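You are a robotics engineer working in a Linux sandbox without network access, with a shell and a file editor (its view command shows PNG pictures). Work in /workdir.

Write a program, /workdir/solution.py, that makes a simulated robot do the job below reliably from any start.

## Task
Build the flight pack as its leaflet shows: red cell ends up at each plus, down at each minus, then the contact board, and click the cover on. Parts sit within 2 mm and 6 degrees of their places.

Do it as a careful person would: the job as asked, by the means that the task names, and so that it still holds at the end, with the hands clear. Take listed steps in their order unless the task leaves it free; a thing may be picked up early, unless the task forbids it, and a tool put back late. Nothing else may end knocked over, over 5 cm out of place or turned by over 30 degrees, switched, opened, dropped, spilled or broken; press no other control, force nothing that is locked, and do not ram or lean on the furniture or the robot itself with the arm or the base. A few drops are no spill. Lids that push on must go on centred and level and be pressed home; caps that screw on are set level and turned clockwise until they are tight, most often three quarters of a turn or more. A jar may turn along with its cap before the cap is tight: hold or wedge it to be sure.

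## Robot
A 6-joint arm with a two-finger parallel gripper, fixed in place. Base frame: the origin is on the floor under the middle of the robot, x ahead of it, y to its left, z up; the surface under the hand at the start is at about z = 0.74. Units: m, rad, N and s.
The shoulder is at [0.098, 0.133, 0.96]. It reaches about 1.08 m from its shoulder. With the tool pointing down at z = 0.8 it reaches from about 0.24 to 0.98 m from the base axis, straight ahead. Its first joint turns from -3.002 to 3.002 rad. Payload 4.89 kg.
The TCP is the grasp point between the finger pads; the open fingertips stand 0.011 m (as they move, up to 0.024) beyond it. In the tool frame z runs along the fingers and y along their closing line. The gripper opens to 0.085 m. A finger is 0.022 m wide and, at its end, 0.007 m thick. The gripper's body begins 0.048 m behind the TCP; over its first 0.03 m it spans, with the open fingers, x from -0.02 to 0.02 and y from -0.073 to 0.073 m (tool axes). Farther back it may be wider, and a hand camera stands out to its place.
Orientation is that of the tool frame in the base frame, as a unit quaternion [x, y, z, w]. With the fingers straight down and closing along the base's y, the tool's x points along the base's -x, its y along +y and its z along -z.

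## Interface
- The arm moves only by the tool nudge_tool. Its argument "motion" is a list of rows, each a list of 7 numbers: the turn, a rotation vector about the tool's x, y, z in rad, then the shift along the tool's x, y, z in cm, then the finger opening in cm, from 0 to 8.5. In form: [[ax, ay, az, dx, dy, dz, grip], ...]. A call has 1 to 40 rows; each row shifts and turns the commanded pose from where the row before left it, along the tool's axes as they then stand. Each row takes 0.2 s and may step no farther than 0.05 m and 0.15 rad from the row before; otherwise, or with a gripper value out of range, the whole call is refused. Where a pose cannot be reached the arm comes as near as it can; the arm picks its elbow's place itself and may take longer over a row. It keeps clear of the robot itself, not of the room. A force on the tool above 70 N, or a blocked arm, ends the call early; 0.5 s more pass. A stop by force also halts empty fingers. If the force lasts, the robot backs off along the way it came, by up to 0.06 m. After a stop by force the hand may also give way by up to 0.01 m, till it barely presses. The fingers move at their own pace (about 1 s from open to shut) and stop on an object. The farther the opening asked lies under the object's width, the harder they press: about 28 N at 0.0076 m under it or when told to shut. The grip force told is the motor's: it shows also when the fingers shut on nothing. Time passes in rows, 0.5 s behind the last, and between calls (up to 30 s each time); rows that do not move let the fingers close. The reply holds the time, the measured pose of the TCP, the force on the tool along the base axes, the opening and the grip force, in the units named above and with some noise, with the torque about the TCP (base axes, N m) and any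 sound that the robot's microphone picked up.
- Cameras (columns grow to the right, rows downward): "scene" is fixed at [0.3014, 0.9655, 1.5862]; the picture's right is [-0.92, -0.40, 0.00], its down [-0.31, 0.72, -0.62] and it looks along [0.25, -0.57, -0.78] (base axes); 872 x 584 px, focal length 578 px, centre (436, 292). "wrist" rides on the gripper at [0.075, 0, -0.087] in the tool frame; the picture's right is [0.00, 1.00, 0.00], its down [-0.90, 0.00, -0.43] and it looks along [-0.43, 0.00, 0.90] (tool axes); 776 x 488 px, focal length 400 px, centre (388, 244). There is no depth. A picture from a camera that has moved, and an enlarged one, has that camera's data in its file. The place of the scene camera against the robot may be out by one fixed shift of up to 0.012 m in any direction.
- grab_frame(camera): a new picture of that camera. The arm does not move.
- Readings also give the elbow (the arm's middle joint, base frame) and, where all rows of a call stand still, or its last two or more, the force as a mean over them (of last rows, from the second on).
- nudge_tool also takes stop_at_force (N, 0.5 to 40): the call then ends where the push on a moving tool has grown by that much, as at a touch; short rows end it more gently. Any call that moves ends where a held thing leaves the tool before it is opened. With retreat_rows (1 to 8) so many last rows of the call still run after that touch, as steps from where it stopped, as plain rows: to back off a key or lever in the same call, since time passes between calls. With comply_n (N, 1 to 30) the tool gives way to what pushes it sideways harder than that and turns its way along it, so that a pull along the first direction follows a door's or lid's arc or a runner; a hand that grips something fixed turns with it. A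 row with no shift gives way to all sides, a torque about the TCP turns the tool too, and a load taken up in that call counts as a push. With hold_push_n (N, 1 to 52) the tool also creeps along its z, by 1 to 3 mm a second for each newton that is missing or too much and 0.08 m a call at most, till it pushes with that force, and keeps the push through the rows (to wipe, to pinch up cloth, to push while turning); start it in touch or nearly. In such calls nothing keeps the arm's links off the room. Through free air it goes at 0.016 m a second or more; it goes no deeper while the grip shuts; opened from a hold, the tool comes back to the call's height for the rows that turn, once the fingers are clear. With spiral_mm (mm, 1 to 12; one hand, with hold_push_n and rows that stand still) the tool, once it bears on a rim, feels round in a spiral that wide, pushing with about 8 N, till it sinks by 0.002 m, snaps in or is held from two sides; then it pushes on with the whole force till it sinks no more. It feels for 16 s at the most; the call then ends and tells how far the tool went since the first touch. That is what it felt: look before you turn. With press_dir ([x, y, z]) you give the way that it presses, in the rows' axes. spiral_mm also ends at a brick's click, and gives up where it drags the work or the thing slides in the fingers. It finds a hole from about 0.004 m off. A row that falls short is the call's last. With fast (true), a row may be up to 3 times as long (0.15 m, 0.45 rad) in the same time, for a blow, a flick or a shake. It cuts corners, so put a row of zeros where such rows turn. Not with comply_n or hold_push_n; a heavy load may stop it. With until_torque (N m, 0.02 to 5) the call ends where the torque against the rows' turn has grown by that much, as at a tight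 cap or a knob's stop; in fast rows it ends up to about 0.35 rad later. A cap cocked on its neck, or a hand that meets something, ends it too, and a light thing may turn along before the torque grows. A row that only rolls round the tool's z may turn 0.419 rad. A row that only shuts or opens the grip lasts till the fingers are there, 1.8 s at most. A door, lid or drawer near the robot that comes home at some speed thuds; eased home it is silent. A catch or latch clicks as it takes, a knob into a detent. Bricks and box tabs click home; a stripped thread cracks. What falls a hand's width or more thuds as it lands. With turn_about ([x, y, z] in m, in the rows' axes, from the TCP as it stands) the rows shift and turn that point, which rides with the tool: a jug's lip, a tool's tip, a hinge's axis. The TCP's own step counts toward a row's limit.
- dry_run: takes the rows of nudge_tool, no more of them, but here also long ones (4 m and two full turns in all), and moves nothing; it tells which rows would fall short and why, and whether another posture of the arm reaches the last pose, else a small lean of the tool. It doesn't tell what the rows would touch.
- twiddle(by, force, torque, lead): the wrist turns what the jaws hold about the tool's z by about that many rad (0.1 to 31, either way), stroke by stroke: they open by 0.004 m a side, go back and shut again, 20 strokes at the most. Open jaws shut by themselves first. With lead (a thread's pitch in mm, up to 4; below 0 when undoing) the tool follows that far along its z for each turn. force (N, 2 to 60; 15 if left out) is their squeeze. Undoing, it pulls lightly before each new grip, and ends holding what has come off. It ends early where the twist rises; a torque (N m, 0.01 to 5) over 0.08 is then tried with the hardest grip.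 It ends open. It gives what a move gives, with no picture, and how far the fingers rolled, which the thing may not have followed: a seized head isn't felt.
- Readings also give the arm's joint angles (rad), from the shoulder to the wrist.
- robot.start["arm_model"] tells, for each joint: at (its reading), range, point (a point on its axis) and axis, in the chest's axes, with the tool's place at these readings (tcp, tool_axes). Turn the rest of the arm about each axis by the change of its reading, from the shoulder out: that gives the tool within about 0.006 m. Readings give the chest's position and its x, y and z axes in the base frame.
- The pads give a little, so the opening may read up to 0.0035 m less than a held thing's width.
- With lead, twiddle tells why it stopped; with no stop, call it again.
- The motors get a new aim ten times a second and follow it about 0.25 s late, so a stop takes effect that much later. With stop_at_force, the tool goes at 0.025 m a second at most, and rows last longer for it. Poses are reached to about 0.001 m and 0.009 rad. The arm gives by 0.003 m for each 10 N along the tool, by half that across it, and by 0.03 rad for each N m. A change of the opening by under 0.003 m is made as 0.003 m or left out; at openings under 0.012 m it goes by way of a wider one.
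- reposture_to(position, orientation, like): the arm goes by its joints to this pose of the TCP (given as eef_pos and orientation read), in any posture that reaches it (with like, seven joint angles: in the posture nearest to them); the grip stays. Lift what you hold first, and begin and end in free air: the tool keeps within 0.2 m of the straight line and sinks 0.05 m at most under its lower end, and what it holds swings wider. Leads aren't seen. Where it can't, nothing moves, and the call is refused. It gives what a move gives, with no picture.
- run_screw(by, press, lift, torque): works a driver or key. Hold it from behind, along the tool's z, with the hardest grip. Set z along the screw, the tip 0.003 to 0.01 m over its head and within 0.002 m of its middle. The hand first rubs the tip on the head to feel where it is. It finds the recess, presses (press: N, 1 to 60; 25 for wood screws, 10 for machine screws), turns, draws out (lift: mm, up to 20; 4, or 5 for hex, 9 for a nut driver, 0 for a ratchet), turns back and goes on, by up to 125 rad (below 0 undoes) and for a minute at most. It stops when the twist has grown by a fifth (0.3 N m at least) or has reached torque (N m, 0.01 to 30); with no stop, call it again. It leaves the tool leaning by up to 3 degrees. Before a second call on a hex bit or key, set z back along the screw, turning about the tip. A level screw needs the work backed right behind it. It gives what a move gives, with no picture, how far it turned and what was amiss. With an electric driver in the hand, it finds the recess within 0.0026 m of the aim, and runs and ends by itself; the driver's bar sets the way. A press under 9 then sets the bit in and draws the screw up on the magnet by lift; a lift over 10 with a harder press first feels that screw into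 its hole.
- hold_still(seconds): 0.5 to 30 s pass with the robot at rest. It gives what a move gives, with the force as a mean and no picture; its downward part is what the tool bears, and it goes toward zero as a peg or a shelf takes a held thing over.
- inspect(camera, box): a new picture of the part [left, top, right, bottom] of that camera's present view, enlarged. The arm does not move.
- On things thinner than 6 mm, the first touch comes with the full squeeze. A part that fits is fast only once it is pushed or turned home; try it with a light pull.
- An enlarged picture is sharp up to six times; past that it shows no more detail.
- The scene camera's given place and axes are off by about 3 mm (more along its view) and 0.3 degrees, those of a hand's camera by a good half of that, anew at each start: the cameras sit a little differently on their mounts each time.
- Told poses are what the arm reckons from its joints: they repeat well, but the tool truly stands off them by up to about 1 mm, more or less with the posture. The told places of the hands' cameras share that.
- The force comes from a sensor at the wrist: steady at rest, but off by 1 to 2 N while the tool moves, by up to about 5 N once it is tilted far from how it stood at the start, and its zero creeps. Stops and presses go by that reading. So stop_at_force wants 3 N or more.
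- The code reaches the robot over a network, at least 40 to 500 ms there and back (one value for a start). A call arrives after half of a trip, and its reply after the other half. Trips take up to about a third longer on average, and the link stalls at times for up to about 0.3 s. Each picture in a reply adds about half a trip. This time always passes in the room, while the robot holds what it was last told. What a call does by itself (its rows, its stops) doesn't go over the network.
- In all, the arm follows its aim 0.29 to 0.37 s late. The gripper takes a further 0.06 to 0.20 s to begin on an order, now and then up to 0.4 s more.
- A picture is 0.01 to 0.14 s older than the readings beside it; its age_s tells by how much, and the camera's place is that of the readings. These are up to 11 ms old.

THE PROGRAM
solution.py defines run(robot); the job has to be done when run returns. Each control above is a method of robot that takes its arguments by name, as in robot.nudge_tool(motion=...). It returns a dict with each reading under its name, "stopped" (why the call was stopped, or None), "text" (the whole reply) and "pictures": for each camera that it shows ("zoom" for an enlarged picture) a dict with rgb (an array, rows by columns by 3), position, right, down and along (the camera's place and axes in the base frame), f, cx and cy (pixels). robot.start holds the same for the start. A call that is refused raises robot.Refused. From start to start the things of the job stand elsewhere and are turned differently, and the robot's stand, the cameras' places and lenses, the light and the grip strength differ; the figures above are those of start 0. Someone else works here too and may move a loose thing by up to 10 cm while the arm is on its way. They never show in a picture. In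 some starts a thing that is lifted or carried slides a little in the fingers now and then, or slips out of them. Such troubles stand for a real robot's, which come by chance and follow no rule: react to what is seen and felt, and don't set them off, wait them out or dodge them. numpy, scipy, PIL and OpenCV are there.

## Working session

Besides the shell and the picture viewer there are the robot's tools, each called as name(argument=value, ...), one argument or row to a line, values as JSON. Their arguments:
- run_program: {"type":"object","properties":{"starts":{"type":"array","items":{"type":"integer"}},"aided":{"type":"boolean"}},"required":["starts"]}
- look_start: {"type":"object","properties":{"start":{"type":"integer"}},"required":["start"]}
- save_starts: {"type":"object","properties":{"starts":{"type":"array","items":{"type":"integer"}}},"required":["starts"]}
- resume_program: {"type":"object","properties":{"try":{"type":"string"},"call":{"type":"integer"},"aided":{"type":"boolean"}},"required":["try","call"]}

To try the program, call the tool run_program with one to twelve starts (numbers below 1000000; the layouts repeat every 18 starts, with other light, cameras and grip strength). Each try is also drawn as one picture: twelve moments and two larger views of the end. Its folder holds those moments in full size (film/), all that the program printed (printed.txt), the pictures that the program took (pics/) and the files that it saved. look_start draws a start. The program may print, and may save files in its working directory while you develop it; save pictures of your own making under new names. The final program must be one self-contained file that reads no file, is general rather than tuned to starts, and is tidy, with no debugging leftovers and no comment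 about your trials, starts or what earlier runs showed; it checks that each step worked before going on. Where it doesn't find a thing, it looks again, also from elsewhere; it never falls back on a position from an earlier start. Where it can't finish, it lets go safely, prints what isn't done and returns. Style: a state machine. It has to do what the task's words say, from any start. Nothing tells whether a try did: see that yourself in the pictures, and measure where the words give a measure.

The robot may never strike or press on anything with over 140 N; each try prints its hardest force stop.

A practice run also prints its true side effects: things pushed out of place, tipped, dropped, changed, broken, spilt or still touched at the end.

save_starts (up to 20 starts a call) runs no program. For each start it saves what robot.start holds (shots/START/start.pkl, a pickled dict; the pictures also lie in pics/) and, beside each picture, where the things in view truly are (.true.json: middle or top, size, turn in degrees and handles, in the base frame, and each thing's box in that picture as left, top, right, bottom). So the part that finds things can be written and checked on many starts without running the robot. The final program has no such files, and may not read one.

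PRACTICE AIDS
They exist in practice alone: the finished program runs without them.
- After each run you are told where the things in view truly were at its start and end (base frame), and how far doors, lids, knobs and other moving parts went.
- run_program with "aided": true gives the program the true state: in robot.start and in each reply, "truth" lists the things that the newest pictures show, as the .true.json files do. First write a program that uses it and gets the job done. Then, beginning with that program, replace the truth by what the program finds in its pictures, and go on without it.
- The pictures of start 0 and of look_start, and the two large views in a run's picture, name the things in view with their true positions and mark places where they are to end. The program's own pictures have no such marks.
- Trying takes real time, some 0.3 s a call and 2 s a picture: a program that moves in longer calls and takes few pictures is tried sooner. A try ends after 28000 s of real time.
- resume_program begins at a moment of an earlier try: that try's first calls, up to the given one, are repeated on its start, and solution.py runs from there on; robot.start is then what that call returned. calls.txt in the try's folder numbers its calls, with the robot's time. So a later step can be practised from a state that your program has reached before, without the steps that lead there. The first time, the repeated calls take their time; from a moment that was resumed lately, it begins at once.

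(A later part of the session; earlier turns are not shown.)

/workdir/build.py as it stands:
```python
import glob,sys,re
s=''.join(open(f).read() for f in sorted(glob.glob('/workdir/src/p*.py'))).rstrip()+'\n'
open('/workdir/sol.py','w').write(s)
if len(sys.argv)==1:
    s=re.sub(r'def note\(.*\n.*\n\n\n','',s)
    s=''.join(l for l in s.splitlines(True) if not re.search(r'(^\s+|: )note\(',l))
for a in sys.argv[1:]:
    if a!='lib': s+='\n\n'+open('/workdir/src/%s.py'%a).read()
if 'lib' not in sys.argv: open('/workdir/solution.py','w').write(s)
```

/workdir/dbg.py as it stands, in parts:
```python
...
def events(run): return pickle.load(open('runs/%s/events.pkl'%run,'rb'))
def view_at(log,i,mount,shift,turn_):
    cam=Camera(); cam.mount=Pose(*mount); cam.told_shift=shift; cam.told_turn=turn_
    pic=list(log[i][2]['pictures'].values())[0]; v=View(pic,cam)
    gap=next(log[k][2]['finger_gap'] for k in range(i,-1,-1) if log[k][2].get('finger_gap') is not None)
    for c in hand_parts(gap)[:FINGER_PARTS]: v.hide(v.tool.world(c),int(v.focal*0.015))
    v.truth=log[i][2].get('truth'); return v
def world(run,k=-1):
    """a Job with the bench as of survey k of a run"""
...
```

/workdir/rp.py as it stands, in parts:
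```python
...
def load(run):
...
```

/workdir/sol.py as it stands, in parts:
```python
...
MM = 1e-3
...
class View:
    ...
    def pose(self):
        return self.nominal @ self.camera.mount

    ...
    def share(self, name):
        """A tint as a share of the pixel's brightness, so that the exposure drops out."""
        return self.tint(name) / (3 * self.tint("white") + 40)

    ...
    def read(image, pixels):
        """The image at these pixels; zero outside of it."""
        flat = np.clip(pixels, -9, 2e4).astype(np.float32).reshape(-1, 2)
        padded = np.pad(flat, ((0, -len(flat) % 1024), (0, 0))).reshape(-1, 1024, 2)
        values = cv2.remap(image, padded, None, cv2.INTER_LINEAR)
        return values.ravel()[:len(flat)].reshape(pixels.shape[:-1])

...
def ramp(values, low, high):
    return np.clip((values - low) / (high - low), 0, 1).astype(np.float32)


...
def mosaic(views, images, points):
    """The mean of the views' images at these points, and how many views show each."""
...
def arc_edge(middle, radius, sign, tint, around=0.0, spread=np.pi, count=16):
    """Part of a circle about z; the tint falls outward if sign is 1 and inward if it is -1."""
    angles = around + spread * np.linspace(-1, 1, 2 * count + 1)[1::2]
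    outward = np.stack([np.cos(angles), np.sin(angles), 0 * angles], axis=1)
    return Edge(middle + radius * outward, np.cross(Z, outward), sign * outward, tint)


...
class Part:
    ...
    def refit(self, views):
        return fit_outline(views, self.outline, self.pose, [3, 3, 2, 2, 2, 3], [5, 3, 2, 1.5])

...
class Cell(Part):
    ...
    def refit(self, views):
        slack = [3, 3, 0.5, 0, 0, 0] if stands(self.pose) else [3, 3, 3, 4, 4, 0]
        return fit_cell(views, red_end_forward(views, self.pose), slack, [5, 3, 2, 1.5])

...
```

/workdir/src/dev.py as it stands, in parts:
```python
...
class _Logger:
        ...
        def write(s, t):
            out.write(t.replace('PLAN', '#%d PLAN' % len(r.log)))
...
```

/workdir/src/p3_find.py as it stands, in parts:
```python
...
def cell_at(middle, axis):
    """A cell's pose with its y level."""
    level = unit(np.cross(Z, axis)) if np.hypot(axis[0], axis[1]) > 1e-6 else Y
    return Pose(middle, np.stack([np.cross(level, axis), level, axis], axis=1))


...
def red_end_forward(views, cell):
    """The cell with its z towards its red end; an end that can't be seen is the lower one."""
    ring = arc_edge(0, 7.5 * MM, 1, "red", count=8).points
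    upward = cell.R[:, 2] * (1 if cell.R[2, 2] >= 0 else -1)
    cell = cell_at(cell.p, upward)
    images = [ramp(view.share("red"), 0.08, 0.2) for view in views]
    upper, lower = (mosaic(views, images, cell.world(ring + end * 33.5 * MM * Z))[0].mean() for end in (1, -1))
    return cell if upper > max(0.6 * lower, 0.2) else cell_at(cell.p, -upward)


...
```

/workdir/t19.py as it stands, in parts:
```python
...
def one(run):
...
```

```bash
cd /workdir && python3 - <<'E'
from dbg import *
import re,glob,os
for d in sorted(glob.glob('runs/019*')+glob.glob('runs/024*')):
    run=os.path.basename(d); log=load(run); t=open(d+'/notes.txt').read()
    cs=[x['centre'] for _,_,rep in log for x in rep.get('truth') or [] if x['name']=='cell case']
    m=re.search(r'^case \[\s*([\d.]+)\s+([\d.]+)\s+([\d.]+)\s*\]',t,re.M); c0=np.array([float(m.group(1)),float(m.group(2))])
    last=list(re.finditer(r'^case \[\s*([\d.]+)\s+([\d.]+)\s*\] (\d+)',t,re.M))[-1]; c1=np.array([float(last.group(1)),float(last.group(2))])
    cells=None
    for _,_,rep in log:
        c=[x['centre'][:2] for x in rep.get('truth') or [] if 'lithium' in x['name'] and abs(x['centre'][2]-0.779)<0.0015 and np.linalg.norm(np.array(x['centre'][:2])-c1/1000)<0.08]
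        if len(c)==12: cells=np.mean(c,0)*1000
    print(run,'truth first/last',cs[0][:2],cs[-1][:2],'cells mean',np.round(cells,1) if cells is not None else None,'est first',c0,'last',c1, 'last-cells',np.round(c1-cells,1) if cells is not None else None)
E
```

```text
019_start101 truth first/last [0.647, 0.41] [0.647, 0.409] cells mean [646.8 409.8] est first [647.4 409.2] last [646.8 408. ] last-cells [-0.  -1.8]
019_start102 truth first/last [0.597, 0.41] [0.598, 0.41] cells mean [597.9 410.1] est first [597.7 409.3] last [597.7 409.5] last-cells [-0.2 -0.6]
019_start103 truth first/last [0.747, 0.41] [0.747, 0.41] cells mean [746.8 410.2] est first [746.4 410.9] last [746.1 410.7] last-cells [-0.7  0.5]
019_start104 truth first/last [0.597, 0.41] [0.597, 0.41] cells mean [597.1 409.4] est first [596.8 410.7] last [596.6 409.7] last-cells [-0.5  0.3]
019_start105 truth first/last [0.597, 0.31] [0.597, 0.31] cells mean [597.1 309.4] est first [597.  309.9] last [596.8 309.3] last-cells [-0.3 -0.1]
019_start106 truth first/last [0.647, 0.46] [0.648, 0.46] cells mean [647.8 459.5] est first [647.  459.8] last [647.1 459.3] last-cells [-0.6 -0.2]
019_start107 truth first/last [0.647, 0.46] [0.648, 0.46] cells mean [647.6 459.7] est first [647.5 459.7] last [647.4 459.4] last-cells [-0.2 -0.3]
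019_start108 truth first/last [0.597, 0.41] [0.598, 0.41] cells mean [597.6 409.6] est first [597.3 409.9] last [597.4 409.4] last-cells [-0.2 -0.2]
019_start109 truth first/last [0.597, 0.41] [0.598, 0.409] cells mean [597.4 409.2] est first [596.8 410.2] last [597.2 409.4] last-cells [-0.2  0.2]
019_start110 truth first/last [0.697, 0.41] [0.697, 0.41] cells mean [697.1 410.3] est first [696.9 410.2] last [696.6 410.3] last-cells [-0.5 -0. ]
019_start111 truth first/last [0.647, 0.36] [0.648, 0.36] cells mean [647.7 359.7] est first [646.8 360.2] last [646.8 359.7] last-cells [-0.9  0. ]
019_start31 truth first/last [0.747, 0.41] [0.747, 0.41] cells mean [747.1 409.5] est first [746.7 410.6] last [746.7 410.8] last-cells [-0.4  1.3]
024_start112 truth first/last [0.697, 0.31] [0.697, 0.31] cells mean [697.7 310.1] est first [697.6 310.2] last [697.9 310.3] last-cells [0.2 0.2]
024_start113 truth first/last [0.647, 0.41] [0.648, 0.41] cells mean [647.8 409.4] est first [646.9 409.8] last [646.9 409.1] last-cells [-0.9 -0.3]
024_start114 truth first/last [0.647, 0.41] [0.648, 0.41] cells mean [647.9 409.6] est first [647.  409.9] last [647.9 409.6] last-cells [-0.  0.]
024_start115 truth first/last [0.597, 0.36] [0.598, 0.36] cells mean [597.8 360.2] est first [596.6 360.6] last [597.4 360.8] last-cells [-0.4  0.6]
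024_start116 truth first/last [0.547, 0.26] [0.547, 0.26] cells mean [547.7 259.3] est first [547.2 260. ] last [547.1 259.2] last-cells [-0.6 -0.1]
024_start117 truth first/last [0.647, 0.41] [0.647, 0.41] cells mean [647.2 409.7] est first [647.2 409.7] last [647.1 409.5] last-cells [-0.1 -0.2]
024_start118 truth first/last [0.647, 0.31] [0.648, 0.31] cells mean [647.4 309.7] est first [646.6 310. ] last [646.5 309.5] last-cells [-0.9 -0.2]
024_start2001 truth first/last [0.647, 0.36] [0.648, 0.36] cells mean [647.4 359.5] est first [646.4 360.4] last [647.  359.6] last-cells [-0.4  0.1]
024_start2002 truth first/last [0.697, 0.31] [0.698, 0.31] cells mean [697.8 309.6] est first [697.2 309.9] last [697.8 309.2] last-cells [-0.  -0.4]
024_start2003 truth first/last [0.647, 0.41] [0.648, 0.41] cells mean [647.8 409.3] est first [647.1 410.1] last [647.5 409. ] last-cells [-0.3 -0.3]
024_start2004 truth first/last [0.647, 0.41] [0.647, 0.41] cells mean [647.2 409.7] est first [646.8 410.1] last [646.7 409.7] last-cells [-0.5  0. ]
024_start2005 truth first/last [0.597, 0.36] [0.597, 0.36] cells mean [597.4 359.7] est first [597.5 360.3] last [597.5 359.8] last-cells [0.1 0.1]
```

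```bash
cd /workdir && python3 - <<'E'
def sub(f,a,b):
    s=open(f).read(); assert s.count(a)==1,(f,a,s.count(a))
    open(f,'w').write(s.replace(a,b))
sub('src/p3_find.py','''    """The cell with its z towards its red end; an end that can't be seen is the lower one."""
    ring = arc_edge(0, 7.5 * MM, 1, "red", count=8).points
    upward = cell.R[:, 2] * (1 if cell.R[2, 2] >= 0 else -1)
    cell = cell_at(cell.p, upward)
    images = [ramp(view.share("red"), 0.08, 0.2) for view in views]
    upper, lower = (mosaic(views, images, cell.world(ring + end * 33.5 * MM * Z))[0].mean() for end in (1, -1))
    return cell if upper > max(0.6 * lower, 0.2) else cell_at(cell.p, -upward)
''','''    """The cell with its z towards its red end. The steeper it stands, the less its lower end can be seen."""
    ring = arc_edge(0, 7.5 * MM, 1, "red", count=8).points
    upward = cell.R[:, 2] * (1 if cell.R[2, 2] >= 0 else -1)
    cell, steepness = cell_at(cell.p, upward), upward[2]
    images = [ramp(view.share("red"), 0.08, 0.2) for view in views]
    upper, lower = (mosaic(views, images, cell.world(ring + end * (29 + 4.5 * steepness) * MM * Z))[0].mean()
                    for end in (1, -1))
    return cell if upper >= max((1 - 0.4 * steepness) * lower, 0.2 * steepness) else cell_at(cell.p, -upward)
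''')
E
python3 build.py lib; cat > t25.py <<'E'
from dbg import *
run='034_start101'; log=load(run); e=events(run)[0]; mount,sh,tu=e[6:]
for a,p,ax in ((60,[0.54,-0.008,0.7505],[0,-1,0]),(64,[0.538,-0.007,0.7505],[0,1,0]),(68,[0.538,-0.007,0.7505],[0,-1,0])):
    views=[view_at(log,i,mount,sh,tu) for i in range(a,a+4) if log[i][2]['pictures']]
    for d in (-6,-3,0,3,6):
        c=Cell(cell_at(np.array(p)+d*MM*Y,np.array(ax,float))); f=c.refit(views); print(a,d,np.round(f.pose.p,4),np.round(f.pose.R[:,2],2),round(f.support,2))
E
python3 t25.py; time python3 t19.py 019_start103 019_start108 019_start111 019_start31 024_start112 024_start113 024_start116 024_start2003 017_start31
```

```text
60 -6 [ 0.5381 -0.0149  0.7505] [-0.01 -1.   -0.  ] 0.45
60 -3 [ 0.538  -0.0072  0.7505] [-0. -1.  0.] 0.79
60 0 [ 0.538  -0.007   0.7505] [-0. -1.  0.] 0.8
60 3 [ 0.538  -0.0069  0.7505] [-0. -1.  0.] 0.77
60 6 [ 0.538  -0.0068  0.7505] [-0. -1. -0.] 0.79
64 -6 [ 0.5379 -0.0072  0.7505] [-0. -1. -0.] 0.72
64 -3 [ 0.5379 -0.0072  0.7505] [-0.01 -1.   -0.  ] 0.73
64 0 [ 0.5379 -0.0071  0.7505] [-0. -1. -0.] 0.73
64 3 [ 0.5379 -0.0071  0.7505] [-0. -1. -0.] 0.75
64 6 [ 0.5379 -0.0031  0.7505] [ 0.  1. -0.] 0.39
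68 -6 [ 0.538  -0.0073  0.7505] [-0. -1.  0.] 0.75
68 -3 [ 0.538  -0.0073  0.7505] [-0. -1.  0.] 0.74
68 0 [ 0.538  -0.0073  0.7505] [-0. -1.  0.] 0.77
68 3 [ 0.538  -0.0073  0.7505] [-0. -1.  0.] 0.79
68 6 [ 0.538  -0.0073  0.7505] [-0. -1.  0.] 0.78
116 support [0.46 0.47 0.52 0.62 0.63 0.64 0.65 0.65] 0.808 rms [0.41 0.58 0.64] largest [1.2 1.3 1.4 1.5] vs logged [1.7 1.8 1.8 2. ]
33 surveys; odd: []
real	3m23.925s
user	6m15.826s
sys	0m6.373s
```

```bash
cd /workdir && python3 build.py && wc -l solution.py && grep -n "note(" solution.py; awk 'length>120{print FILENAME": "FNR}' solution.py; python3 -m pyflakes solution.py 2>&1 | head; python3 - <<'E'
import ast,re
src=open('/workdir/solution.py').read(); t=ast.parse(src)
names=[n.name for n in ast.walk(t) if isinstance(n,(ast.FunctionDef,ast.ClassDef))]
names+=[x.id for n in t.body if isinstance(n,ast.Assign) for tg in n.targets for x in ast.walk(tg) if isinstance(x,ast.Name)]
print('used once:',[n for n in set(names) if len(re.findall(r'\b'+n+r'\b',src))<2 and n.upper() not in src])
for f in [n for n in ast.walk(t) if isinstance(n,ast.FunctionDef)]:
    st={x.id for x in ast.walk(f) if isinstance(x,ast.Name) and isinstance(x.ctx,ast.Store)}; ld={x.id for x in ast.walk(f) if isinstance(x,ast.Name) and isinstance(x.ctx,ast.Load)}
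    args={a.arg for a in f.args.args}
    u=(st|args)-ld-{'_','self'}
    if u: print(f.name,u)
print([l for l in src.splitlines() if re.search(r'open\(|pickle|truth|start \d|trial|debug',l)])
E
cp solution.py tmp/final_v2.py; sed -n '/^# -* the job/,$p' solution.py | sed -n '1,30p;150,290p'
```

```text
1683 solution.py
python3.13: No module named pyflakes
used once: ['__matmul__']
rests {'spot'}
width_along {'closing'}
[]
# ---------------------------------------------------------------------------- the job

State = Enum("State", "FIND_CASE CALIBRATE CHECK_PACK SURVEY CHOOSE LOOK_CLOSELY ROLL_CELL GRASP CARRY MEASURE "
                      "INSERT_CELL LAY_BOARD FIT_COVER PRESS_COVER SET_DOWN RECOVER FINISH DONE")

MOST_SETBACKS, MOST_PLANS, MOST_PRESSES, MOST_ROLLS = 25, 90, 3, 4
TOUCH, FEEL, CLICK_PUSH = 6.0, 8.0, 40.0
SQUEEZE = 11 * MM
MOST_CELL_DROP = SOCKET_DEPTH - 11 * MM
SURVEY_DISTANCE = 0.42

# Spots to look at, from the middle of the case, with the tool's yaw and lean in degrees.
FIRST_LOOKS = [(-0.07, y, 0, 15) for y in (-0.3, -0.1, 0.1, 0.3)] + [(0.07, y, 0, 0) for y in (0.3, 0.1, -0.1, -0.3)]
CROSS_LOOKS = [(x, y, 90, 0) for x, y in ((-0.1, -0.35), (0.12, -0.2), (-0.1, -0.05), (0.12, 0.1), (-0.1, 0.25))]
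BACK_LOOKS = [(x, y, -60, 0) for x, y in ((0.1, 0.3), (-0.12, 0.2), (0.1, 0), (-0.12, -0.2), (0.1, -0.35))]
FAR_LOOKS = [(0.07, y, 0, 0) for y in (-0.5, -0.7, -0.9)] + [(-0.1, y, 0, 15) for y in (-0.9, -0.7, -0.5)]
SURVEY_ROUNDS = ((FIRST_LOOKS, NEAR_PATCH), (CROSS_LOOKS, NEAR_PATCH), (BACK_LOOKS, NEAR_PATCH),
                 (FAR_LOOKS, WIDE_PATCH))


class Setback(Exception):
    """A step did not work; the job looks round again and goes on from what it finds."""


def red_up_in(socket):
    """The leaflet's order: pairs of plus and minus in turn, from the thick pin on."""
    return socket // 2 % 2 == 0


def yaw_of(tool):
                                          [6, 4, 2, 1, 1], self.arm.camera)
        for yaw, lean in ((0, 30), (-40, 35), (40, 35)):
            case = by_marks(self.look_at_pack(0.22, yaw * DEG, lean * DEG), bench.case)
            if case and support > 0.5:
                bench.case, bench.measured = case, True
                return State.SURVEY
        return State.FIND_CASE

    def check_pack(self):
        """Looks at what sits in the pack, and at where the case now stands in its nest."""
        bench = self.bench
        view = self.look_at_pack(0.21)
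        if not bench.empty_sockets():
            offset = self.offset_in_pack(Cover, view)
            if offset is not None and np.linalg.norm(offset[:2]) < 2 * MM and offset[2] < 5 * MM:
                clicked = "snap" in self.arm.sounds
                if not clicked and self.presses < MOST_PRESSES:
                    return State.PRESS_COVER
                self.complete = offset[2] < (2 if clicked else 0.6) * MM
                if self.complete:
                    return State.FINISH
            offset = self.offset_in_pack(Board, view)
            if offset is not None and np.linalg.norm(offset[:2]) < 2 * MM and offset[2] < 2 * MM:
                bench.in_pack = [Board(bench.case @ Board.in_pack)]
                return State.CHOOSE
        unclear = [socket for socket in range(len(SOCKETS)) if not self.read_socket(view, socket)]
        bench.case = self.refit_case(view)
        if unclear:
            view = self.look_at_pack(0.21, 60 * DEG)
            for socket in unclear:
                self.read_socket(view, socket)
        return State.CHOOSE

    def offset_in_pack(self, kind, view):
        """How far the board or the cover is seen from its place in the pack, or None."""
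        place = self.bench.case @ kind.in_pack
        pose, support = kind(place).refit([view])
        return place.local(pose.p) if support > 0.6 and pose.offset_from(place)[1] < 3.5 * DEG else None

    def read_socket(self, view, socket):
        """Notes whether a socket holds a cell, and which way up; tells whether the picture shows it."""
        bench = self.bench
        cell = red_end_forward([view], bench.seat(socket, True))
        top = standing_cell_outline(np.sign(cell.R[2, 2]) * (SOCKET_DEPTH + 8 * MM))
        filled = fit_outline([view], top, cell, [1, 1, 0.5, 0, 0, 0], [3.5, 2, 1.5]).support
        empty = fit_outline([view], lambda eye: [socket_rim(socket)], bench.case, [1, 1, 0, 0, 0, 0], [3, 2, 1.5])
        if filled > 0.55:
            bench.seated[socket] = bool(cell.R[2, 2] > 0)
        elif empty.support > 0.55:
            bench.seated.pop(socket, None)
        return max(filled, empty.support) > 0.55

    def refit_case(self, view):
        bench = self.bench
        for solid in bench.pack_solids() + [solid for part in bench.loose for solid in part.solids()
                                            if solid[:, 2].max() > bench.case.p[2]]:
            view.hide(solid)
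        case, support = fit_outline([view], case_outline(bench.empty_sockets()), bench.case,
                                    [0.5, 0.5, 0, 0, 0, 0.3], [2.5, 1.5, 1])
        return case if support > 0.5 else bench.case

    def survey(self):
        """Finds the loose parts, with more rounds of pictures while any of them is missing."""
        bench, views = self.bench, []
        self.arm.opening = 0.0
        middle = bench.case.p[:2, None]
        for spots, patch in SURVEY_ROUNDS:
            for x, y, yaw, lean in spots:
                target = np.array([bench.case.p[0] + x, bench.case.p[1] + y, BENCH_Z])
                if viewpoint(target, SURVEY_DISTANCE, 0.0, lean * DEG):
                    views.append(self.look_at(target, SURVEY_DISTANCE, yaw * DEG, lean * DEG))
            board = None if bench.in_pack else find_board(views, middle + NEAR_PATCH)
            cover = find_cover(views, middle + NEAR_PATCH)
            cells = find_cells(views, middle + patch, bench.seated_cells()) if bench.empty_sockets() else []
            cells = [cell for cell in cells if is_borne(cell, [bench.case, cover]) and not bench.take_as_seated(cell)]
            bench.loose = [kind(pose) for kind, poses in ((Cell, cells), (Board, [board]), (Cover, [cover]))
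                           for pose in poses if pose]
            if len(cells) >= len(bench.empty_sockets()) and (board or bench.in_pack) and cover:
                break
        bench.map_floor(views, middle + patch)
        self.surveyed = True
        return State.CHOOSE

    # ------------------------------------------------------------------------ taking a part

    def plan_for(self, part, grips, goals, most_drop, low_things):
        def untried(grip):
            offsets = [(part.pose @ grip).offset_from(failed) for failed in self.failed_picks]
            return not any(distance < 6 * MM and angle < 20 * DEG for distance, angle in offsets)

        return plan_transfer(self.bench.terrain(part, low_things), part,
                             [(cost, grip) for cost, grip in grips if untried(grip)],
                             goals, most_drop, self.usual_tool())

    def plan_to_pack(self, part, low_things=True):
        kind, socket = self.wanted()
        if kind is not Cell:
            return self.plan_for(part, part.grips(), [self.bench.case @ kind.in_pack], 0, low_things)
        red_up = red_up_in(socket)
        return self.plan_for(part, part.grips(1 if red_up else -1), Cell.spins(self.bench.seat(socket, red_up)),
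                             MOST_CELL_DROP, low_things)

    def plan_to_lay_down(self, cell, low_things=True, grips=None):
        """A way to lay a cell on a free spot, turned so that it can be taken to the pack from there."""
        if grips is None:
            grips = ([*cell.grips(1), *cell.grips(-1)] if stands(cell.pose)
                     else [*cell.grips(), *cell.grips_by_ends(7.5 * MM)])
        slanted = [(cost + 12 * grip.R[2, 2] ** 2, grip) for cost, grip in grips if abs(grip.R[2, 2]) < 0.9]
        for spot in self.bench.free_spots():
            onward = [self.plan_to_pack(Cell(cell_at(spot + CELL_RADIUS * Z, heading(yaw * DEG))))
                      for yaw in range(0, 360, 30)]
            for then in sorted(filter(None, onward), key=lambda plan: plan.cost)[:4]:
                plan = self.plan_for(cell, slanted, Cell.spins(then.part.pose), 4 * MM, low_things)
                if plan:
                    return plan
        return None

    def plan_to_lift_out(self, cell):
        """Takes a cell that lies among low things by the tops of its ends, where the open fingers clear them."""
        return self.plan_to_lay_down(cell, False, cell.grips_by_ends(-3 * MM))

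    def options(self):
        """The ways to go on, best first: each a purpose, a planner and the parts to try it on."""
        bench = self.bench
        kind, socket = self.wanted()
        parts = [part for part in bench.loose if isinstance(part, kind)]
        parts = list(filter(bench.on_pack, parts)) or parts
        if kind is Cell:
            lying = [cell for cell in parts if not stands(cell.pose)]
            ready = [cell for cell in parts if stands(cell.pose) and (cell.pose.R[2, 2] > 0) == red_up_in(socket)]
            ways = [(State.INSERT_CELL, self.plan_to_pack, ready), (State.INSERT_CELL, self.plan_to_pack, lying),
                    (State.SET_DOWN, self.plan_to_lay_down, lying or ready or parts)]
        else:
            lying, ways = [], [(State.LAY_BOARD if kind is Board else State.FIT_COVER, self.plan_to_pack, parts)]
        yield from ways
        if self.surveyed:
            if self.rolls < MOST_ROLLS:
                yield State.ROLL_CELL, partial(plan_roll, bench, near=self.usual_tool()), lying
            yield State.SET_DOWN, self.plan_to_lift_out, lying
            for purpose, planner, parts in ways:
                yield purpose, partial(planner, low_things=False), parts
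```

run_program(
  starts=[6001,6002,6003,6004,6005,6006,6007,6008,6009,6010,6011,6012],
  aided=false,
)

```text
start 6001: the program ran to its end; ended at 630 s after 262 calls; force stops 0; side effects: none; picture: runs/035_start6001/film.png
truly, at the start (base frame, m): purple lithium cell middle [0.658, 0.644, 0.751], turned -71.0 degrees; purple lithium cell middle [0.558, 0.034, 0.775], turned 125.0 degrees; purple lithium cell middle [0.47, 0.562, 0.781], turned 10.0 degrees; purple lithium cell middle [0.48, 0.508, 0.781], turned 10.0 degrees; purple lithium cell middle [0.644, 0.609, 0.775], turned 3.0 degrees; purple lithium cell middle [0.573, 0.626, 0.75], turned -89.0 degrees; purple lithium cell middle [0.469, 0.275, 0.781], turned 2.0 degrees; purple lithium cell middle [0.523, 0.277, 0.781], turned 2.0 degrees; purple lithium cell middle [0.601, 0.52, 0.775], turned 148.0 degrees; purple lithium cell middle [0.525, 0.223, 0.781], turned 2.0 degrees; purple lithium cell middle [0.473, 0.167, 0.781], turned 2.0 degrees; purple lithium cell middle [0.527, 0.169, 0.781], turned 2.0 degrees; green contact board middle [0.707, 0.438, 0.764], turned 84.0 degrees; pack cover middle [0.697, 0.202, 0.767], turned -87.0 degrees; white cell stand middle [0.497, 0.566, 0.752], turned -80.0 degrees; cell case middle [0.597, 0.36, 0.782], turned -90.0 degrees
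truly, at the end (base frame, m): pack cover middle [0.597, 0.36, 0.807], turned -90.0 degrees; cell case middle [0.597, 0.36, 0.782], turned -90.0 degrees; contact board rest middle [0.678, 0.482, 0.748], turned -88.0 degrees; green cell stand middle [0.498, 0.222, 0.752], turned -88.0 degrees; flight pack leaflet middle [0.881, 0.471, 0.873], turned -91.0 degrees; white cell stand middle [0.497, 0.566, 0.752], turned -80.0 degrees; green signal plug middle [0.761, 0.012, 0.746], turned -90.0 degrees; green signal lead middle [0.652, -0.01, 0.743]
The pack is built.

start 6002: the program ran to its end; ended at 508 s after 227 calls; force stops 0; side effects: none; picture: runs/035_start6002/film.png
truly, at the start (base frame, m): purple lithium cell middle [0.432, 0.607, 0.775], turned 43.0 degrees; purple lithium cell middle [0.379, 0.019, 0.775], turned -136.0 degrees; purple lithium cell middle [0.417, 0.447, 0.781], turned 15.0 degrees; purple lithium cell middle [0.43, 0.395, 0.781], turned 15.0 degrees; purple lithium cell middle [0.689, 0.509, 0.775], turned 140.0 degrees; purple lithium cell middle [0.586, 0.486, 0.775], turned 153.0 degrees; purple lithium cell middle [0.46, 0.101, 0.781], turned 0.0 degrees; purple lithium cell middle [0.514, 0.101, 0.781], turned 0.0 degrees; purple lithium cell middle [0.547, 0.381, 0.775], turned -31.0 degrees; purple lithium cell middle [0.573, 0.085, 0.775], turned -153.0 degrees; purple lithium cell middle [0.46, -0.007, 0.781], turned 0.0 degrees; purple lithium cell middle [0.514, -0.007, 0.781], turned 0.0 degrees; green contact board middle [0.651, 0.382, 0.764], turned 83.0 degrees; pack cover middle [0.65, 0.081, 0.767], turned -81.0 degrees; white cell stand middle [0.443, 0.454, 0.752], turned -75.0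 degrees
truly, at the end (base frame, m): pack cover middle [0.548, 0.26, 0.807], turned -90.0 degrees; cell case middle [0.548, 0.26, 0.782], turned -90.0 degrees; contact board rest middle [0.677, 0.374, 0.748], turned -93.0 degrees; green cell stand middle [0.487, 0.047, 0.752], turned -90.0 degrees; white cell stand middle [0.443, 0.454, 0.752], turned -75.0 degrees; flight pack leaflet middle [0.895, 0.265, 0.873], turned -79.0 degrees; green signal plug middle [0.711, -0.088, 0.746], turned -90.0 degrees; green signal lead middle [0.602, -0.11, 0.743]
The pack is built.

start 6003: the program ran to its end; ended at 511 s after 241 calls; force stops 0; side effects: none; picture: runs/035_start6003/film.png
truly, at the start (base frame, m): purple lithium cell middle [0.485, 0.575, 0.775], turned -123.0 degrees; purple lithium cell middle [0.485, 0.172, 0.775], turned 118.0 degrees; purple lithium cell middle [0.559, 0.623, 0.781], turned -1.0 degrees; purple lithium cell middle [0.558, 0.569, 0.781], turned -1.0 degrees; purple lithium cell middle [0.673, 0.665, 0.75], turned -92.0 degrees; purple lithium cell middle [0.73, 0.619, 0.775], turned 153.0 degrees; purple lithium cell middle [0.622, 0.247, 0.781], turned -31.0 degrees; purple lithium cell middle [0.668, 0.219, 0.781], turned -31.0 degrees; purple lithium cell middle [0.532, 0.415, 0.775], turned -33.0 degrees; purple lithium cell middle [0.64, 0.173, 0.781], turned -31.0 degrees; purple lithium cell middle [0.566, 0.155, 0.781], turned -31.0 degrees; purple lithium cell middle [0.612, 0.127, 0.781], turned -31.0 degrees; green contact board middle [0.813, 0.474, 0.764], turned -74.0 degrees; pack cover middle [0.803, 0.263, 0.767], turned -73.0 degrees; green cell stand middle [0.617, 0.187,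 0.752], turned -121.0 degrees; green signal lead middle [0.702, 0.04, 0.743]
truly, at the end (base frame, m): pack cover middle [0.648, 0.41, 0.807], turned -90.0 degrees; cell case middle [0.648, 0.41, 0.782], turned -90.0 degrees; contact board rest middle [0.787, 0.435, 0.748], turned -87.0 degrees; green cell stand middle [0.617, 0.187, 0.752], turned -121.0 degrees; white cell stand middle [0.586, 0.622, 0.752], turned -91.0 degrees; flight pack leaflet middle [0.989, 0.46, 0.873], turned -88.0 degrees; green signal plug middle [0.811, 0.062, 0.746], turned -90.0 degrees; green signal lead middle [0.702, 0.04, 0.743]
The pack is built.

start 6004: the program ran to its end; ended at 632 s after 281 calls; force stops 0; side effects: none; picture: runs/035_start6004/film.png
truly, at the start (base frame, m): purple lithium cell middle [0.627, 0.516, 0.775], turned -30.0 degrees; purple lithium cell middle [0.51, 0.064, 0.781], turned -4.0 degrees; purple lithium cell middle [0.51, 0.504, 0.781], turned -3.0 degrees; purple lithium cell middle [0.508, 0.45, 0.781], turned -3.0 degrees; purple lithium cell middle [0.717, 0.621, 0.775], turned 144.0 degrees; purple lithium cell middle [0.685, 0.446, 0.775], turned -154.0 degrees; purple lithium cell middle [0.514, 0.118, 0.781], turned -4.0 degrees; purple lithium cell middle [0.568, 0.115, 0.781], turned -4.0 degrees; purple lithium cell middle [0.621, 0.458, 0.75], turned -94.0 degrees; purple lithium cell middle [0.569, 0.188, 0.775], turned -35.0 degrees; purple lithium cell middle [0.507, 0.01, 0.781], turned -4.0 degrees; purple lithium cell middle [0.561, 0.007, 0.781], turned -4.0 degrees; green contact board middle [0.786, 0.447, 0.764], turned -82.0 degrees; pack cover middle [0.738, 0.208, 0.767], turned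 79.0 degrees; green cell stand middle [0.537, 0.063, 0.752], turned -94.0 degrees; yellow signal lead middle [0.702, -0.15, 0.743]
truly, at the end (base frame, m): pack cover middle [0.648, 0.31, 0.807], turned -90.0 degrees; cell case middle [0.648, 0.31, 0.782], turned -90.0 degrees; contact board rest middle [0.786, 0.447, 0.748], turned -82.0 degrees; white cell stand middle [0.537, 0.503, 0.752], turned -93.0 degrees; flight pack leaflet middle [0.969, 0.198, 0.873], turned -85.0 degrees; green cell stand middle [0.537, 0.063, 0.752], turned -94.0 degrees; green signal plug middle [0.811, -0.038, 0.746], turned -90.0 degrees; green signal lead middle [0.702, -0.06, 0.743]
LOOK_CLOSELY: something has come to stand near the cell
LOOK_CLOSELY: something has come to stand near the contact board
The pack is built.

start 6005: the program ran to its end; ended at 492 s after 224 calls; force stops 0; side effects: none; picture: runs/035_start6005/film.png
truly, at the start (base frame, m): purple lithium cell middle [0.711, 0.701, 0.775], turned 133.0 degrees; purple lithium cell middle [0.539, 0.305, 0.775], turned 139.0 degrees; purple lithium cell middle [0.524, 0.606, 0.781], turned 0.0 degrees; purple lithium cell middle [0.524, 0.552, 0.781], turned 0.0 degrees; purple lithium cell middle [0.597, 0.729, 0.775], turned 37.0 degrees; purple lithium cell middle [0.699, 0.64, 0.775], turned 17.0 degrees; purple lithium cell middle [0.562, 0.238, 0.781], turned -1.0 degrees; purple lithium cell middle [0.616, 0.237, 0.781], turned -1.0 degrees; purple lithium cell middle [0.684, 0.549, 0.775], turned 173.0 degrees; purple lithium cell middle [0.726, 0.274, 0.775], turned -69.0 degrees; purple lithium cell middle [0.561, 0.13, 0.781], turned -1.0 degrees; purple lithium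 cell middle [0.615, 0.129, 0.781], turned -1.0 degrees; green contact board middle [0.778, 0.454, 0.758], turned 65.0 degrees; pack cover middle [0.793, 0.243, 0.767], turned -90.0 degrees; green signal lead middle [0.702, 0.04, 0.743]; yellow signal lead middle [0.702, -0.05, 0.743]
truly, at the end (base frame, m): pack cover middle [0.647, 0.41, 0.807], turned -90.0 degrees; cell case middle [0.647, 0.41, 0.782], turned -90.0 degrees; contact board rest middle [0.749, 0.532, 0.748], turned -90.0 degrees; flight pack leaflet middle [0.96, 0.437, 0.873], turned -93.0 degrees; white cell stand middle [0.551, 0.606, 0.752], turned -90.0 degrees; green cell stand middle [0.589, 0.183, 0.752], turned -91.0 degrees; green signal plug middle [0.811, 0.062, 0.746], turned -90.0 degrees; green signal lead middle [0.702, 0.04, 0.743]
The pack is built.

start 6006: the program ran to its end; ended at 542 s after 228 calls; force stops 0; side effects: none; picture: runs/035_start6006/film.png
truly, at the start (base frame, m): purple lithium cell middle [0.459, 0.748, 0.775], turned -55.0 degrees; purple lithium cell middle [0.454, 0.345, 0.775], turned 65.0 degrees; purple lithium cell middle [0.473, 0.566, 0.781], turned 1.0 degrees; purple lithium cell middle [0.474, 0.512, 0.781], turned 1.0 degrees; purple lithium cell middle [0.54, 0.71, 0.775], turned -61.0 degrees; purple lithium cell middle [0.625, 0.739, 0.775], turned -97.0 degrees; purple lithium cell middle [0.581, 0.257, 0.781], turned -29.0 degrees; purple lithium cell middle [0.628, 0.231, 0.781], turned -29.0 degrees; purple lithium cell middle [0.594, 0.625, 0.775], turned 134.0 degrees; purple lithium cell middle [0.627, 0.191, 0.781], turned 67.0 degrees; purple lithium cell middle [0.528, 0.162, 0.781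], turned -29.0 degrees; purple lithium cell middle [0.575, 0.136, 0.781], turned -29.0 degrees; green contact board middle [0.721, 0.556, 0.759], turned -80.0 degrees; pack cover middle [0.714, 0.334, 0.767], turned 84.0 degrees; white cell stand middle [0.5, 0.566, 0.752], turned -89.0 degrees
truly, at the end (base frame, m): pack cover middle [0.598, 0.41, 0.807], turned -90.0 degrees; cell case middle [0.598, 0.41, 0.782], turned -90.0 degrees; contact board rest middle [0.681, 0.535, 0.748], turned -85.0 degrees; white cell stand middle [0.5, 0.566, 0.752], turned -89.0 degrees; green cell stand middle [0.578, 0.197, 0.752], turned -119.0 degrees; flight pack leaflet middle [0.915, 0.381, 0.873], turned -93.0 degrees; green signal plug middle [0.761, 0.062, 0.746], turned -90.0 degrees; green signal lead middle [0.652, 0.04, 0.743]
The pack is built.

start 6007: the program ran to its end; ended at 681 s after 284 calls; force stops 0; side effects: none; picture: runs/035_start6007/film.png
truly, at the start (base frame, m): purple lithium cell middle [0.657, 0.69, 0.775], turned -67.0 degrees; purple lithium cell middle [0.588, 0.319, 0.775], turned 124.0 degrees; purple lithium cell middle [0.614, 0.553, 0.781], turned 4.0 degrees; purple lithium cell middle [0.618, 0.499, 0.781], turned 4.0 degrees; purple lithium cell middle [0.636, 0.667, 0.75], turned 6.0 degrees; purple lithium cell middle [0.755, 0.649, 0.775], turned -112.0 degrees; purple lithium cell middle [0.685, 0.272, 0.781], turned -18.0 degrees; purple lithium cell middle [0.737, 0.255, 0.781], turned -18.0 degrees; purple lithium cell middle [0.749, 0.573, 0.775], turned 14.0 degrees; purple lithium cell middle [0.72, 0.204, 0.781], turned -18.0 degrees; purple lithium cell middle [0.652, 0.169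, 0.781], turned -18.0 degrees; purple lithium cell middle [0.704, 0.153, 0.781], turned -18.0 degrees; green contact board middle [0.841, 0.518, 0.764], turned -101.0 degrees; pack cover middle [0.862, 0.28, 0.767], turned -80.0 degrees; green cell stand middle [0.694, 0.212, 0.752], turned -108.0 degrees; green signal lead middle [0.802, 0.04, 0.743]
truly, at the end (base frame, m): pack cover middle [0.748, 0.41, 0.807], turned -90.0 degrees; cell case middle [0.748, 0.41, 0.782], turned -90.0 degrees; contact board rest middle [0.841, 0.518, 0.748], turned -101.0 degrees; white cell stand middle [0.641, 0.555, 0.752], turned -86.0 degrees; green cell stand middle [0.694, 0.212, 0.752], turned -108.0 degrees; flight pack leaflet middle [1.068, 0.378, 0.873], turned -98.0 degrees; green signal plug middle [0.911, 0.062, 0.746], turned -90.0 degrees; green signal lead middle [0.802, 0.04, 0.743]
LOOK_CLOSELY: something has come to stand near the cell
CARRY: the cell is not in the fingers
The pack is built.

start 6008: the program ran to its end; ended at 534 s after 237 calls; force stops 0; side effects: none; picture: runs/035_start6008/film.png
truly, at the start (base frame, m): purple lithium cell middle [0.605, 0.665, 0.775], turned 14.0 degrees; purple lithium cell middle [0.462, 0.205, 0.775], turned 161.0 degrees; purple lithium cell middle [0.463, 0.596, 0.781], turned -9.0 degrees; purple lithium cell middle [0.455, 0.542, 0.781], turned -9.0 degrees; purple lithium cell middle [0.661, 0.707, 0.775], turned -158.0 degrees; purple lithium cell middle [0.609, 0.568, 0.775], turned -3.0 degrees; purple lithium cell middle [0.536, 0.233, 0.781], turned 9.0 degrees; purple lithium cell middle [0.59, 0.242, 0.781], turned 9.0 degrees; purple lithium cell middle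 [0.502, 0.47, 0.775], turned -10.0 degrees; purple lithium cell middle [0.653, 0.213, 0.75], turned 101.0 degrees; purple lithium cell middle [0.554, 0.126, 0.781], turned 9.0 degrees; purple lithium cell middle [0.607, 0.135, 0.781], turned 9.0 degrees; green contact board middle [0.728, 0.534, 0.764], turned -105.0 degrees; pack cover middle [0.732, 0.296, 0.767], turned -92.0 degrees; white cell stand middle [0.49, 0.591, 0.752], turned -99.0 degrees; cell case middle [0.597, 0.41, 0.782], turned -90.0 degrees
truly, at the end (base frame, m): pack cover middle [0.597, 0.41, 0.807], turned -90.0 degrees; cell case middle [0.597, 0.41, 0.782], turned -90.0 degrees; contact board rest middle [0.728, 0.534, 0.748], turned -105.0 degrees; flight pack leaflet middle [0.913, 0.414, 0.873], turned -85.0 degrees; white cell stand middle [0.49, 0.591, 0.752], turned -99.0 degrees; green cell stand middle [0.572, 0.184, 0.752], turned -81.0 degrees; green signal plug middle [0.761, 0.062, 0.746], turned -90.0 degrees; green signal lead middle [0.652, 0.04, 0.743]
The pack is built.

start 6009: the program ran to its end; ended at 606 s after 259 calls; force stops 0; side effects: none; picture: runs/035_start6009/film.png
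truly, at the start (base frame, m): purple lithium cell middle [0.429, 0.603, 0.781], turned -34.0 degrees; purple lithium cell middle [0.526, -0.02, 0.775], turned 12.0 degrees; purple lithium cell middle [0.451, 0.53, 0.781], turned 3.0 degrees; purple lithium cell middle [0.454, 0.476, 0.781], turned 3.0 degrees; purple lithium cell middle [0.538, 0.649, 0.75], turned -19.0 degrees; purple lithium cell middle [0.538, 0.417, 0.775], turned 2.0 degrees; purple lithium cell middle [0.51, 0.151, 0.781], turned 0.0 degrees; purple lithium cell middle [0.564, 0.151, 0.781], turned 0.0 degrees; purple lithium cell middle [0.634, 0.477, 0.775], turned -32.0 degrees; purple lithium cell middle [0.508, 0.206, 0.775], turned 172.0 degrees; purple lithium cell middle [0.51, 0.043, 0.781], turned 0.0 degrees; purple lithium cell middle [0.564, 0.043, 0.781], turned 0.0 degrees; green contact board middle [0.702, 0.435, 0.764], turned -90.0 degrees; pack cover middle [0.686, 0.211, 0.767], turned -97.0 degrees; white cell stand middle [0.478, 0.532, 0.752], turned -87.0 degrees
truly, at the end (base frame, m): pack cover middle [0.598, 0.31, 0.807], turned -90.0 degrees; cell case middle [0.598, 0.31, 0.782], turned -90.0 degrees; contact board rest middle [0.702, 0.435, 0.748], turned -90.0 degrees; flight pack leaflet middle [0.899, 0.368, 0.873], turned -74.0 degrees; green cell stand middle [0.537, 0.097, 0.752], turned -90.0 degrees; white cell stand middle [0.478, 0.532, 0.752], turned -87.0 degrees; green signal plug middle [0.761, -0.038, 0.746], turned -90.0 degrees; green signal lead middle [0.652, -0.06, 0.743]
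LOOK_CLOSELY: something has come to stand near the contact board
The pack is built.

start 6010: the program ran to its end; ended at 788 s after 320 calls; force stops 0; side effects: none; picture: runs/035_start6010/film.png
truly, at the start (base frame, m): purple lithium cell middle [0.532, 0.726, 0.781], turned 3.0 degrees; purple lithium cell middle [0.498, 0.299, 0.775], turned -178.0 degrees; purple lithium cell middle [0.535, 0.672, 0.781], turned 3.0 degrees; purple lithium cell middle [0.538, 0.618, 0.781], turned 3.0 degrees; purple lithium cell middle [0.701, 0.663, 0.764], turned 64.0 degrees; purple lithium cell middle [0.651, 0.693, 0.751], turned 119.0 degrees; purple lithium cell middle [0.56, 0.301, 0.781], turned 0.0 degrees; purple lithium cell middle [0.614, 0.301, 0.781], turned 0.0 degrees; purple lithium cell middle [0.594, 0.509, 0.775], turned 81.0 degrees; purple lithium cell middle [0.662, 0.279, 0.775], turned 110.0 degrees; purple lithium cell middle [0.56, 0.193, 0.781], turned 0.0 degrees; purple lithium cell middle [0.614, 0.193, 0.781], turned 0.0 degrees; green contact board middle [0.732, 0.599, 0.764], turned 84.0 degrees; pack cover middle [0.744, 0.329, 0.767], turned -100.0 degrees; yellow signal lead middle [0.702, 0.0, 0.743]; green signal lead middle [0.702, 0.09, 0.743]
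truly, at the end (base frame, m): pack cover middle [0.648, 0.46, 0.807], turned -90.0 degrees; cell case middle [0.648, 0.46, 0.782], turned -90.0 degrees; contact board rest middle [0.751, 0.624, 0.748], turned -89.0 degrees; flight pack leaflet middle [0.935, 0.49, 0.873], turned -100.0 degrees; green cell stand middle [0.587, 0.247, 0.752], turned -90.0 degrees; white cell stand middle [0.562, 0.674, 0.752], turned -87.0 degrees; green signal plug middle [0.811, 0.112, 0.746], turned -90.0 degrees; green signal lead middle [0.702, 0.09, 0.743]
CARRY: the cell is not in the fingers
CARRY: the cell is not in the fingers
The pack is built.

start 6011: the program ran to its end; ended at 1007 s after 402 calls; force stops 0; side effects: pack cell on the floor; picture: runs/035_start6011/film.png
truly, at the start (base frame, m): purple lithium cell middle [0.509, 0.601, 0.775], turned -167.0 degrees; purple lithium cell middle [0.54, 0.21, 0.775], turned 28.0 degrees; purple lithium cell middle [0.606, 0.717, 0.781], turned -5.0 degrees; purple lithium cell middle [0.601, 0.663, 0.781], turned -5.0 degrees; purple lithium cell middle [0.664, 0.767, 0.781], turned -5.0 degrees; purple lithium cell middle [0.678, 0.677, 0.781], turned 61.0 degrees; purple lithium cell middle [0.602, 0.304, 0.781], turned 2.0 degrees; purple lithium cell middle [0.656, 0.306, 0.781], turned 2.0 degrees; purple lithium cell middle [0.543, 0.452, 0.775], turned 107.0 degrees; purple lithium cell middle [0.658, 0.252, 0.781], turned 2.0 degrees; purple lithium cell middle [0.607, 0.196, 0.781], turned 2.0 degrees; purple lithium cell middle [0.66, 0.198, 0.781], turned 2.0 degrees; green contact board middle [0.82, 0.622, 0.748], turned 105.0 degrees; pack cover middle [0.805, 0.347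, 0.767], turned -79.0 degrees; yellow signal lead middle [0.702, 0.0, 0.743]; green signal lead middle [0.702, 0.09, 0.743]
truly, at the end (base frame, m): purple lithium cell middle [0.635, 0.472, 0.779], turned 31.0 degrees; purple lithium cell middle [0.636, 0.398, 0.779], turned 71.0 degrees; purple lithium cell middle [0.635, 0.448, 0.779], turned -5.0 degrees; purple lithium cell middle [0.635, 0.423, 0.779], turned 27.0 degrees; purple lithium cell middle [0.66, 0.472, 0.779], turned 52.0 degrees; purple lithium cell middle [0.659, 0.496, 0.779], turned 5.0 degrees; purple lithium cell middle [0.635, 0.497, 0.779], turned 3.0 degrees; purple lithium cell middle [0.635, 0.522, 0.779], turned 105.0 degrees; purple lithium cell middle [0.66, 0.521, 0.779], turned 5.0 degrees; purple lithium cell middle [0.66, 0.423, 0.779], turned -123.0 degrees; purple lithium cell middle [0.66, 0.448, 0.779], turned 5.0 degrees; green contact board middle [0.82, 0.622, 0.748], turned 105.0 degrees; pack cover middle [0.805, 0.347, 0.767], turned -79.0 degrees
CARRY: the cell is not in the fingers
CARRY: the cell is not in the fingers
CARRY: the cell is not in the fingers
No cell was found that the hand can take.
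Not done: 1 of the cells, the contact board, the cover.

start 6012: the program ran to its end; ended at 463 s after 224 calls; force stops 0; side effects: none; picture: runs/035_start6012/film.png
truly, at the start (base frame, m): purple lithium cell middle [0.532, 0.769, 0.775], turned 100.0 degrees; purple lithium cell middle [0.445, 0.129, 0.775], turned 6.0 degrees; purple lithium cell middle [0.463, 0.599, 0.781], turned -7.0 degrees; purple lithium cell middle [0.457, 0.545, 0.781], turned -7.0 degrees; purple lithium cell middle [0.541, 0.664, 0.781], turned 172.0 degrees; purple lithium cell middle [0.686, 0.619, 0.775], turned 20.0 degrees; purple lithium cell middle [0.51, 0.251, 0.781], turned 0.0 degrees; purple lithium cell middle [0.564, 0.251, 0.781], turned 0.0 degrees; purple lithium cell middle [0.479, 0.466, 0.775], turned -96.0 degrees; purple lithium cell middle [0.638, 0.254, 0.775], turned -154.0 degrees; purple lithium cell middle [0.51, 0.143, 0.781], turned 0.0 degrees; purple lithium cell middle [0.564, 0.143, 0.781], turned 0.0 degrees; green contact board middle [0.704, 0.486, 0.764], turned 116.0 degrees; pack cover middle [0.706, 0.271, 0.767], turned -87.0 degrees; green signal lead middle [0.652, 0.04, 0.743]; green signal plug middle [0.761, 0.062, 0.746], turned -90.0 degrees
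truly, at the end (base frame, m): pack cover middle [0.598, 0.41, 0.807], turned -90.0 degrees; cell case middle [0.598, 0.41, 0.782], turned -90.0 degrees; contact board rest middle [0.704, 0.515, 0.748], turned -90.0 degrees; flight pack leaflet middle [0.902, 0.446, 0.873], turned -92.0 degrees; green cell stand middle [0.537, 0.197, 0.752], turned -90.0 degrees; white cell stand middle [0.49, 0.596, 0.752], turned -97.0 degrees; green signal plug middle [0.761, 0.062, 0.746], turned -90.0 degrees; green signal lead middle [0.652, 0.04, 0.743]
The pack is built.
```

```bash
cd /workdir && ls runs/035_start6001 runs/035_start6001/pics | tail -14; cat > verify.py <<'E'
"""montage of the pack with twelve cells, with the board, and with the cover, for each try"""
import sys,glob,json,cv2,numpy as np,os
rows=[]
for d in sys.argv[1:]:
    zs=sorted(glob.glob(d+'/pics/*_zoom.png'))
    def red(f):
        im=cv2.imread(f).astype(int); return ((im[...,2]-im[...,1]>70)&(im[...,2]-im[...,0]>60)).mean()
    def pack_view(f):
        j=json.load(open(f[:-3]+'json')); return j
    # the pack checks are the zooms taken from one and the same place
    js=[pack_view(f) for f in zs]; last=np.array(js[-1]['position'])
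    same=[f for f,j in zip(zs,js) if np.linalg.norm(np.array(j['position'])-last)<0.004]
    k=max(range(len(same)),key=lambda i:(red(same[i])>0.85*max(map(red,same)),i))
    ims=[cv2.resize(cv2.imread(f),(330,208),interpolation=cv2.INTER_AREA) for f in (same[k],same[min(k+1,len(same)-1)],same[-1])]
    row=np.hstack(ims); cv2.putText(row,os.path.basename(d)[9:],(4,20),0,0.7,(0,255,255),2); rows.append(row)
if len(rows)%2: rows.append(0*rows[0])
cv2.imwrite('tmp/a.png',np.vstack([np.hstack(rows[i:i+2]) for i in range(0,len(rows),2)]))
E
python3 verify.py runs/035_start60{01,02,03,04,05,06,07,08,09,10,12}
```

```text
274_zoom.json
274_zoom.png
282_zoom.json
282_zoom.png
284_wrist.json
284_wrist.png
286_wrist.json
286_wrist.png
291_zoom.json
291_zoom.png
300_zoom.json
300_zoom.png
305_zoom.json
305_zoom.png
```

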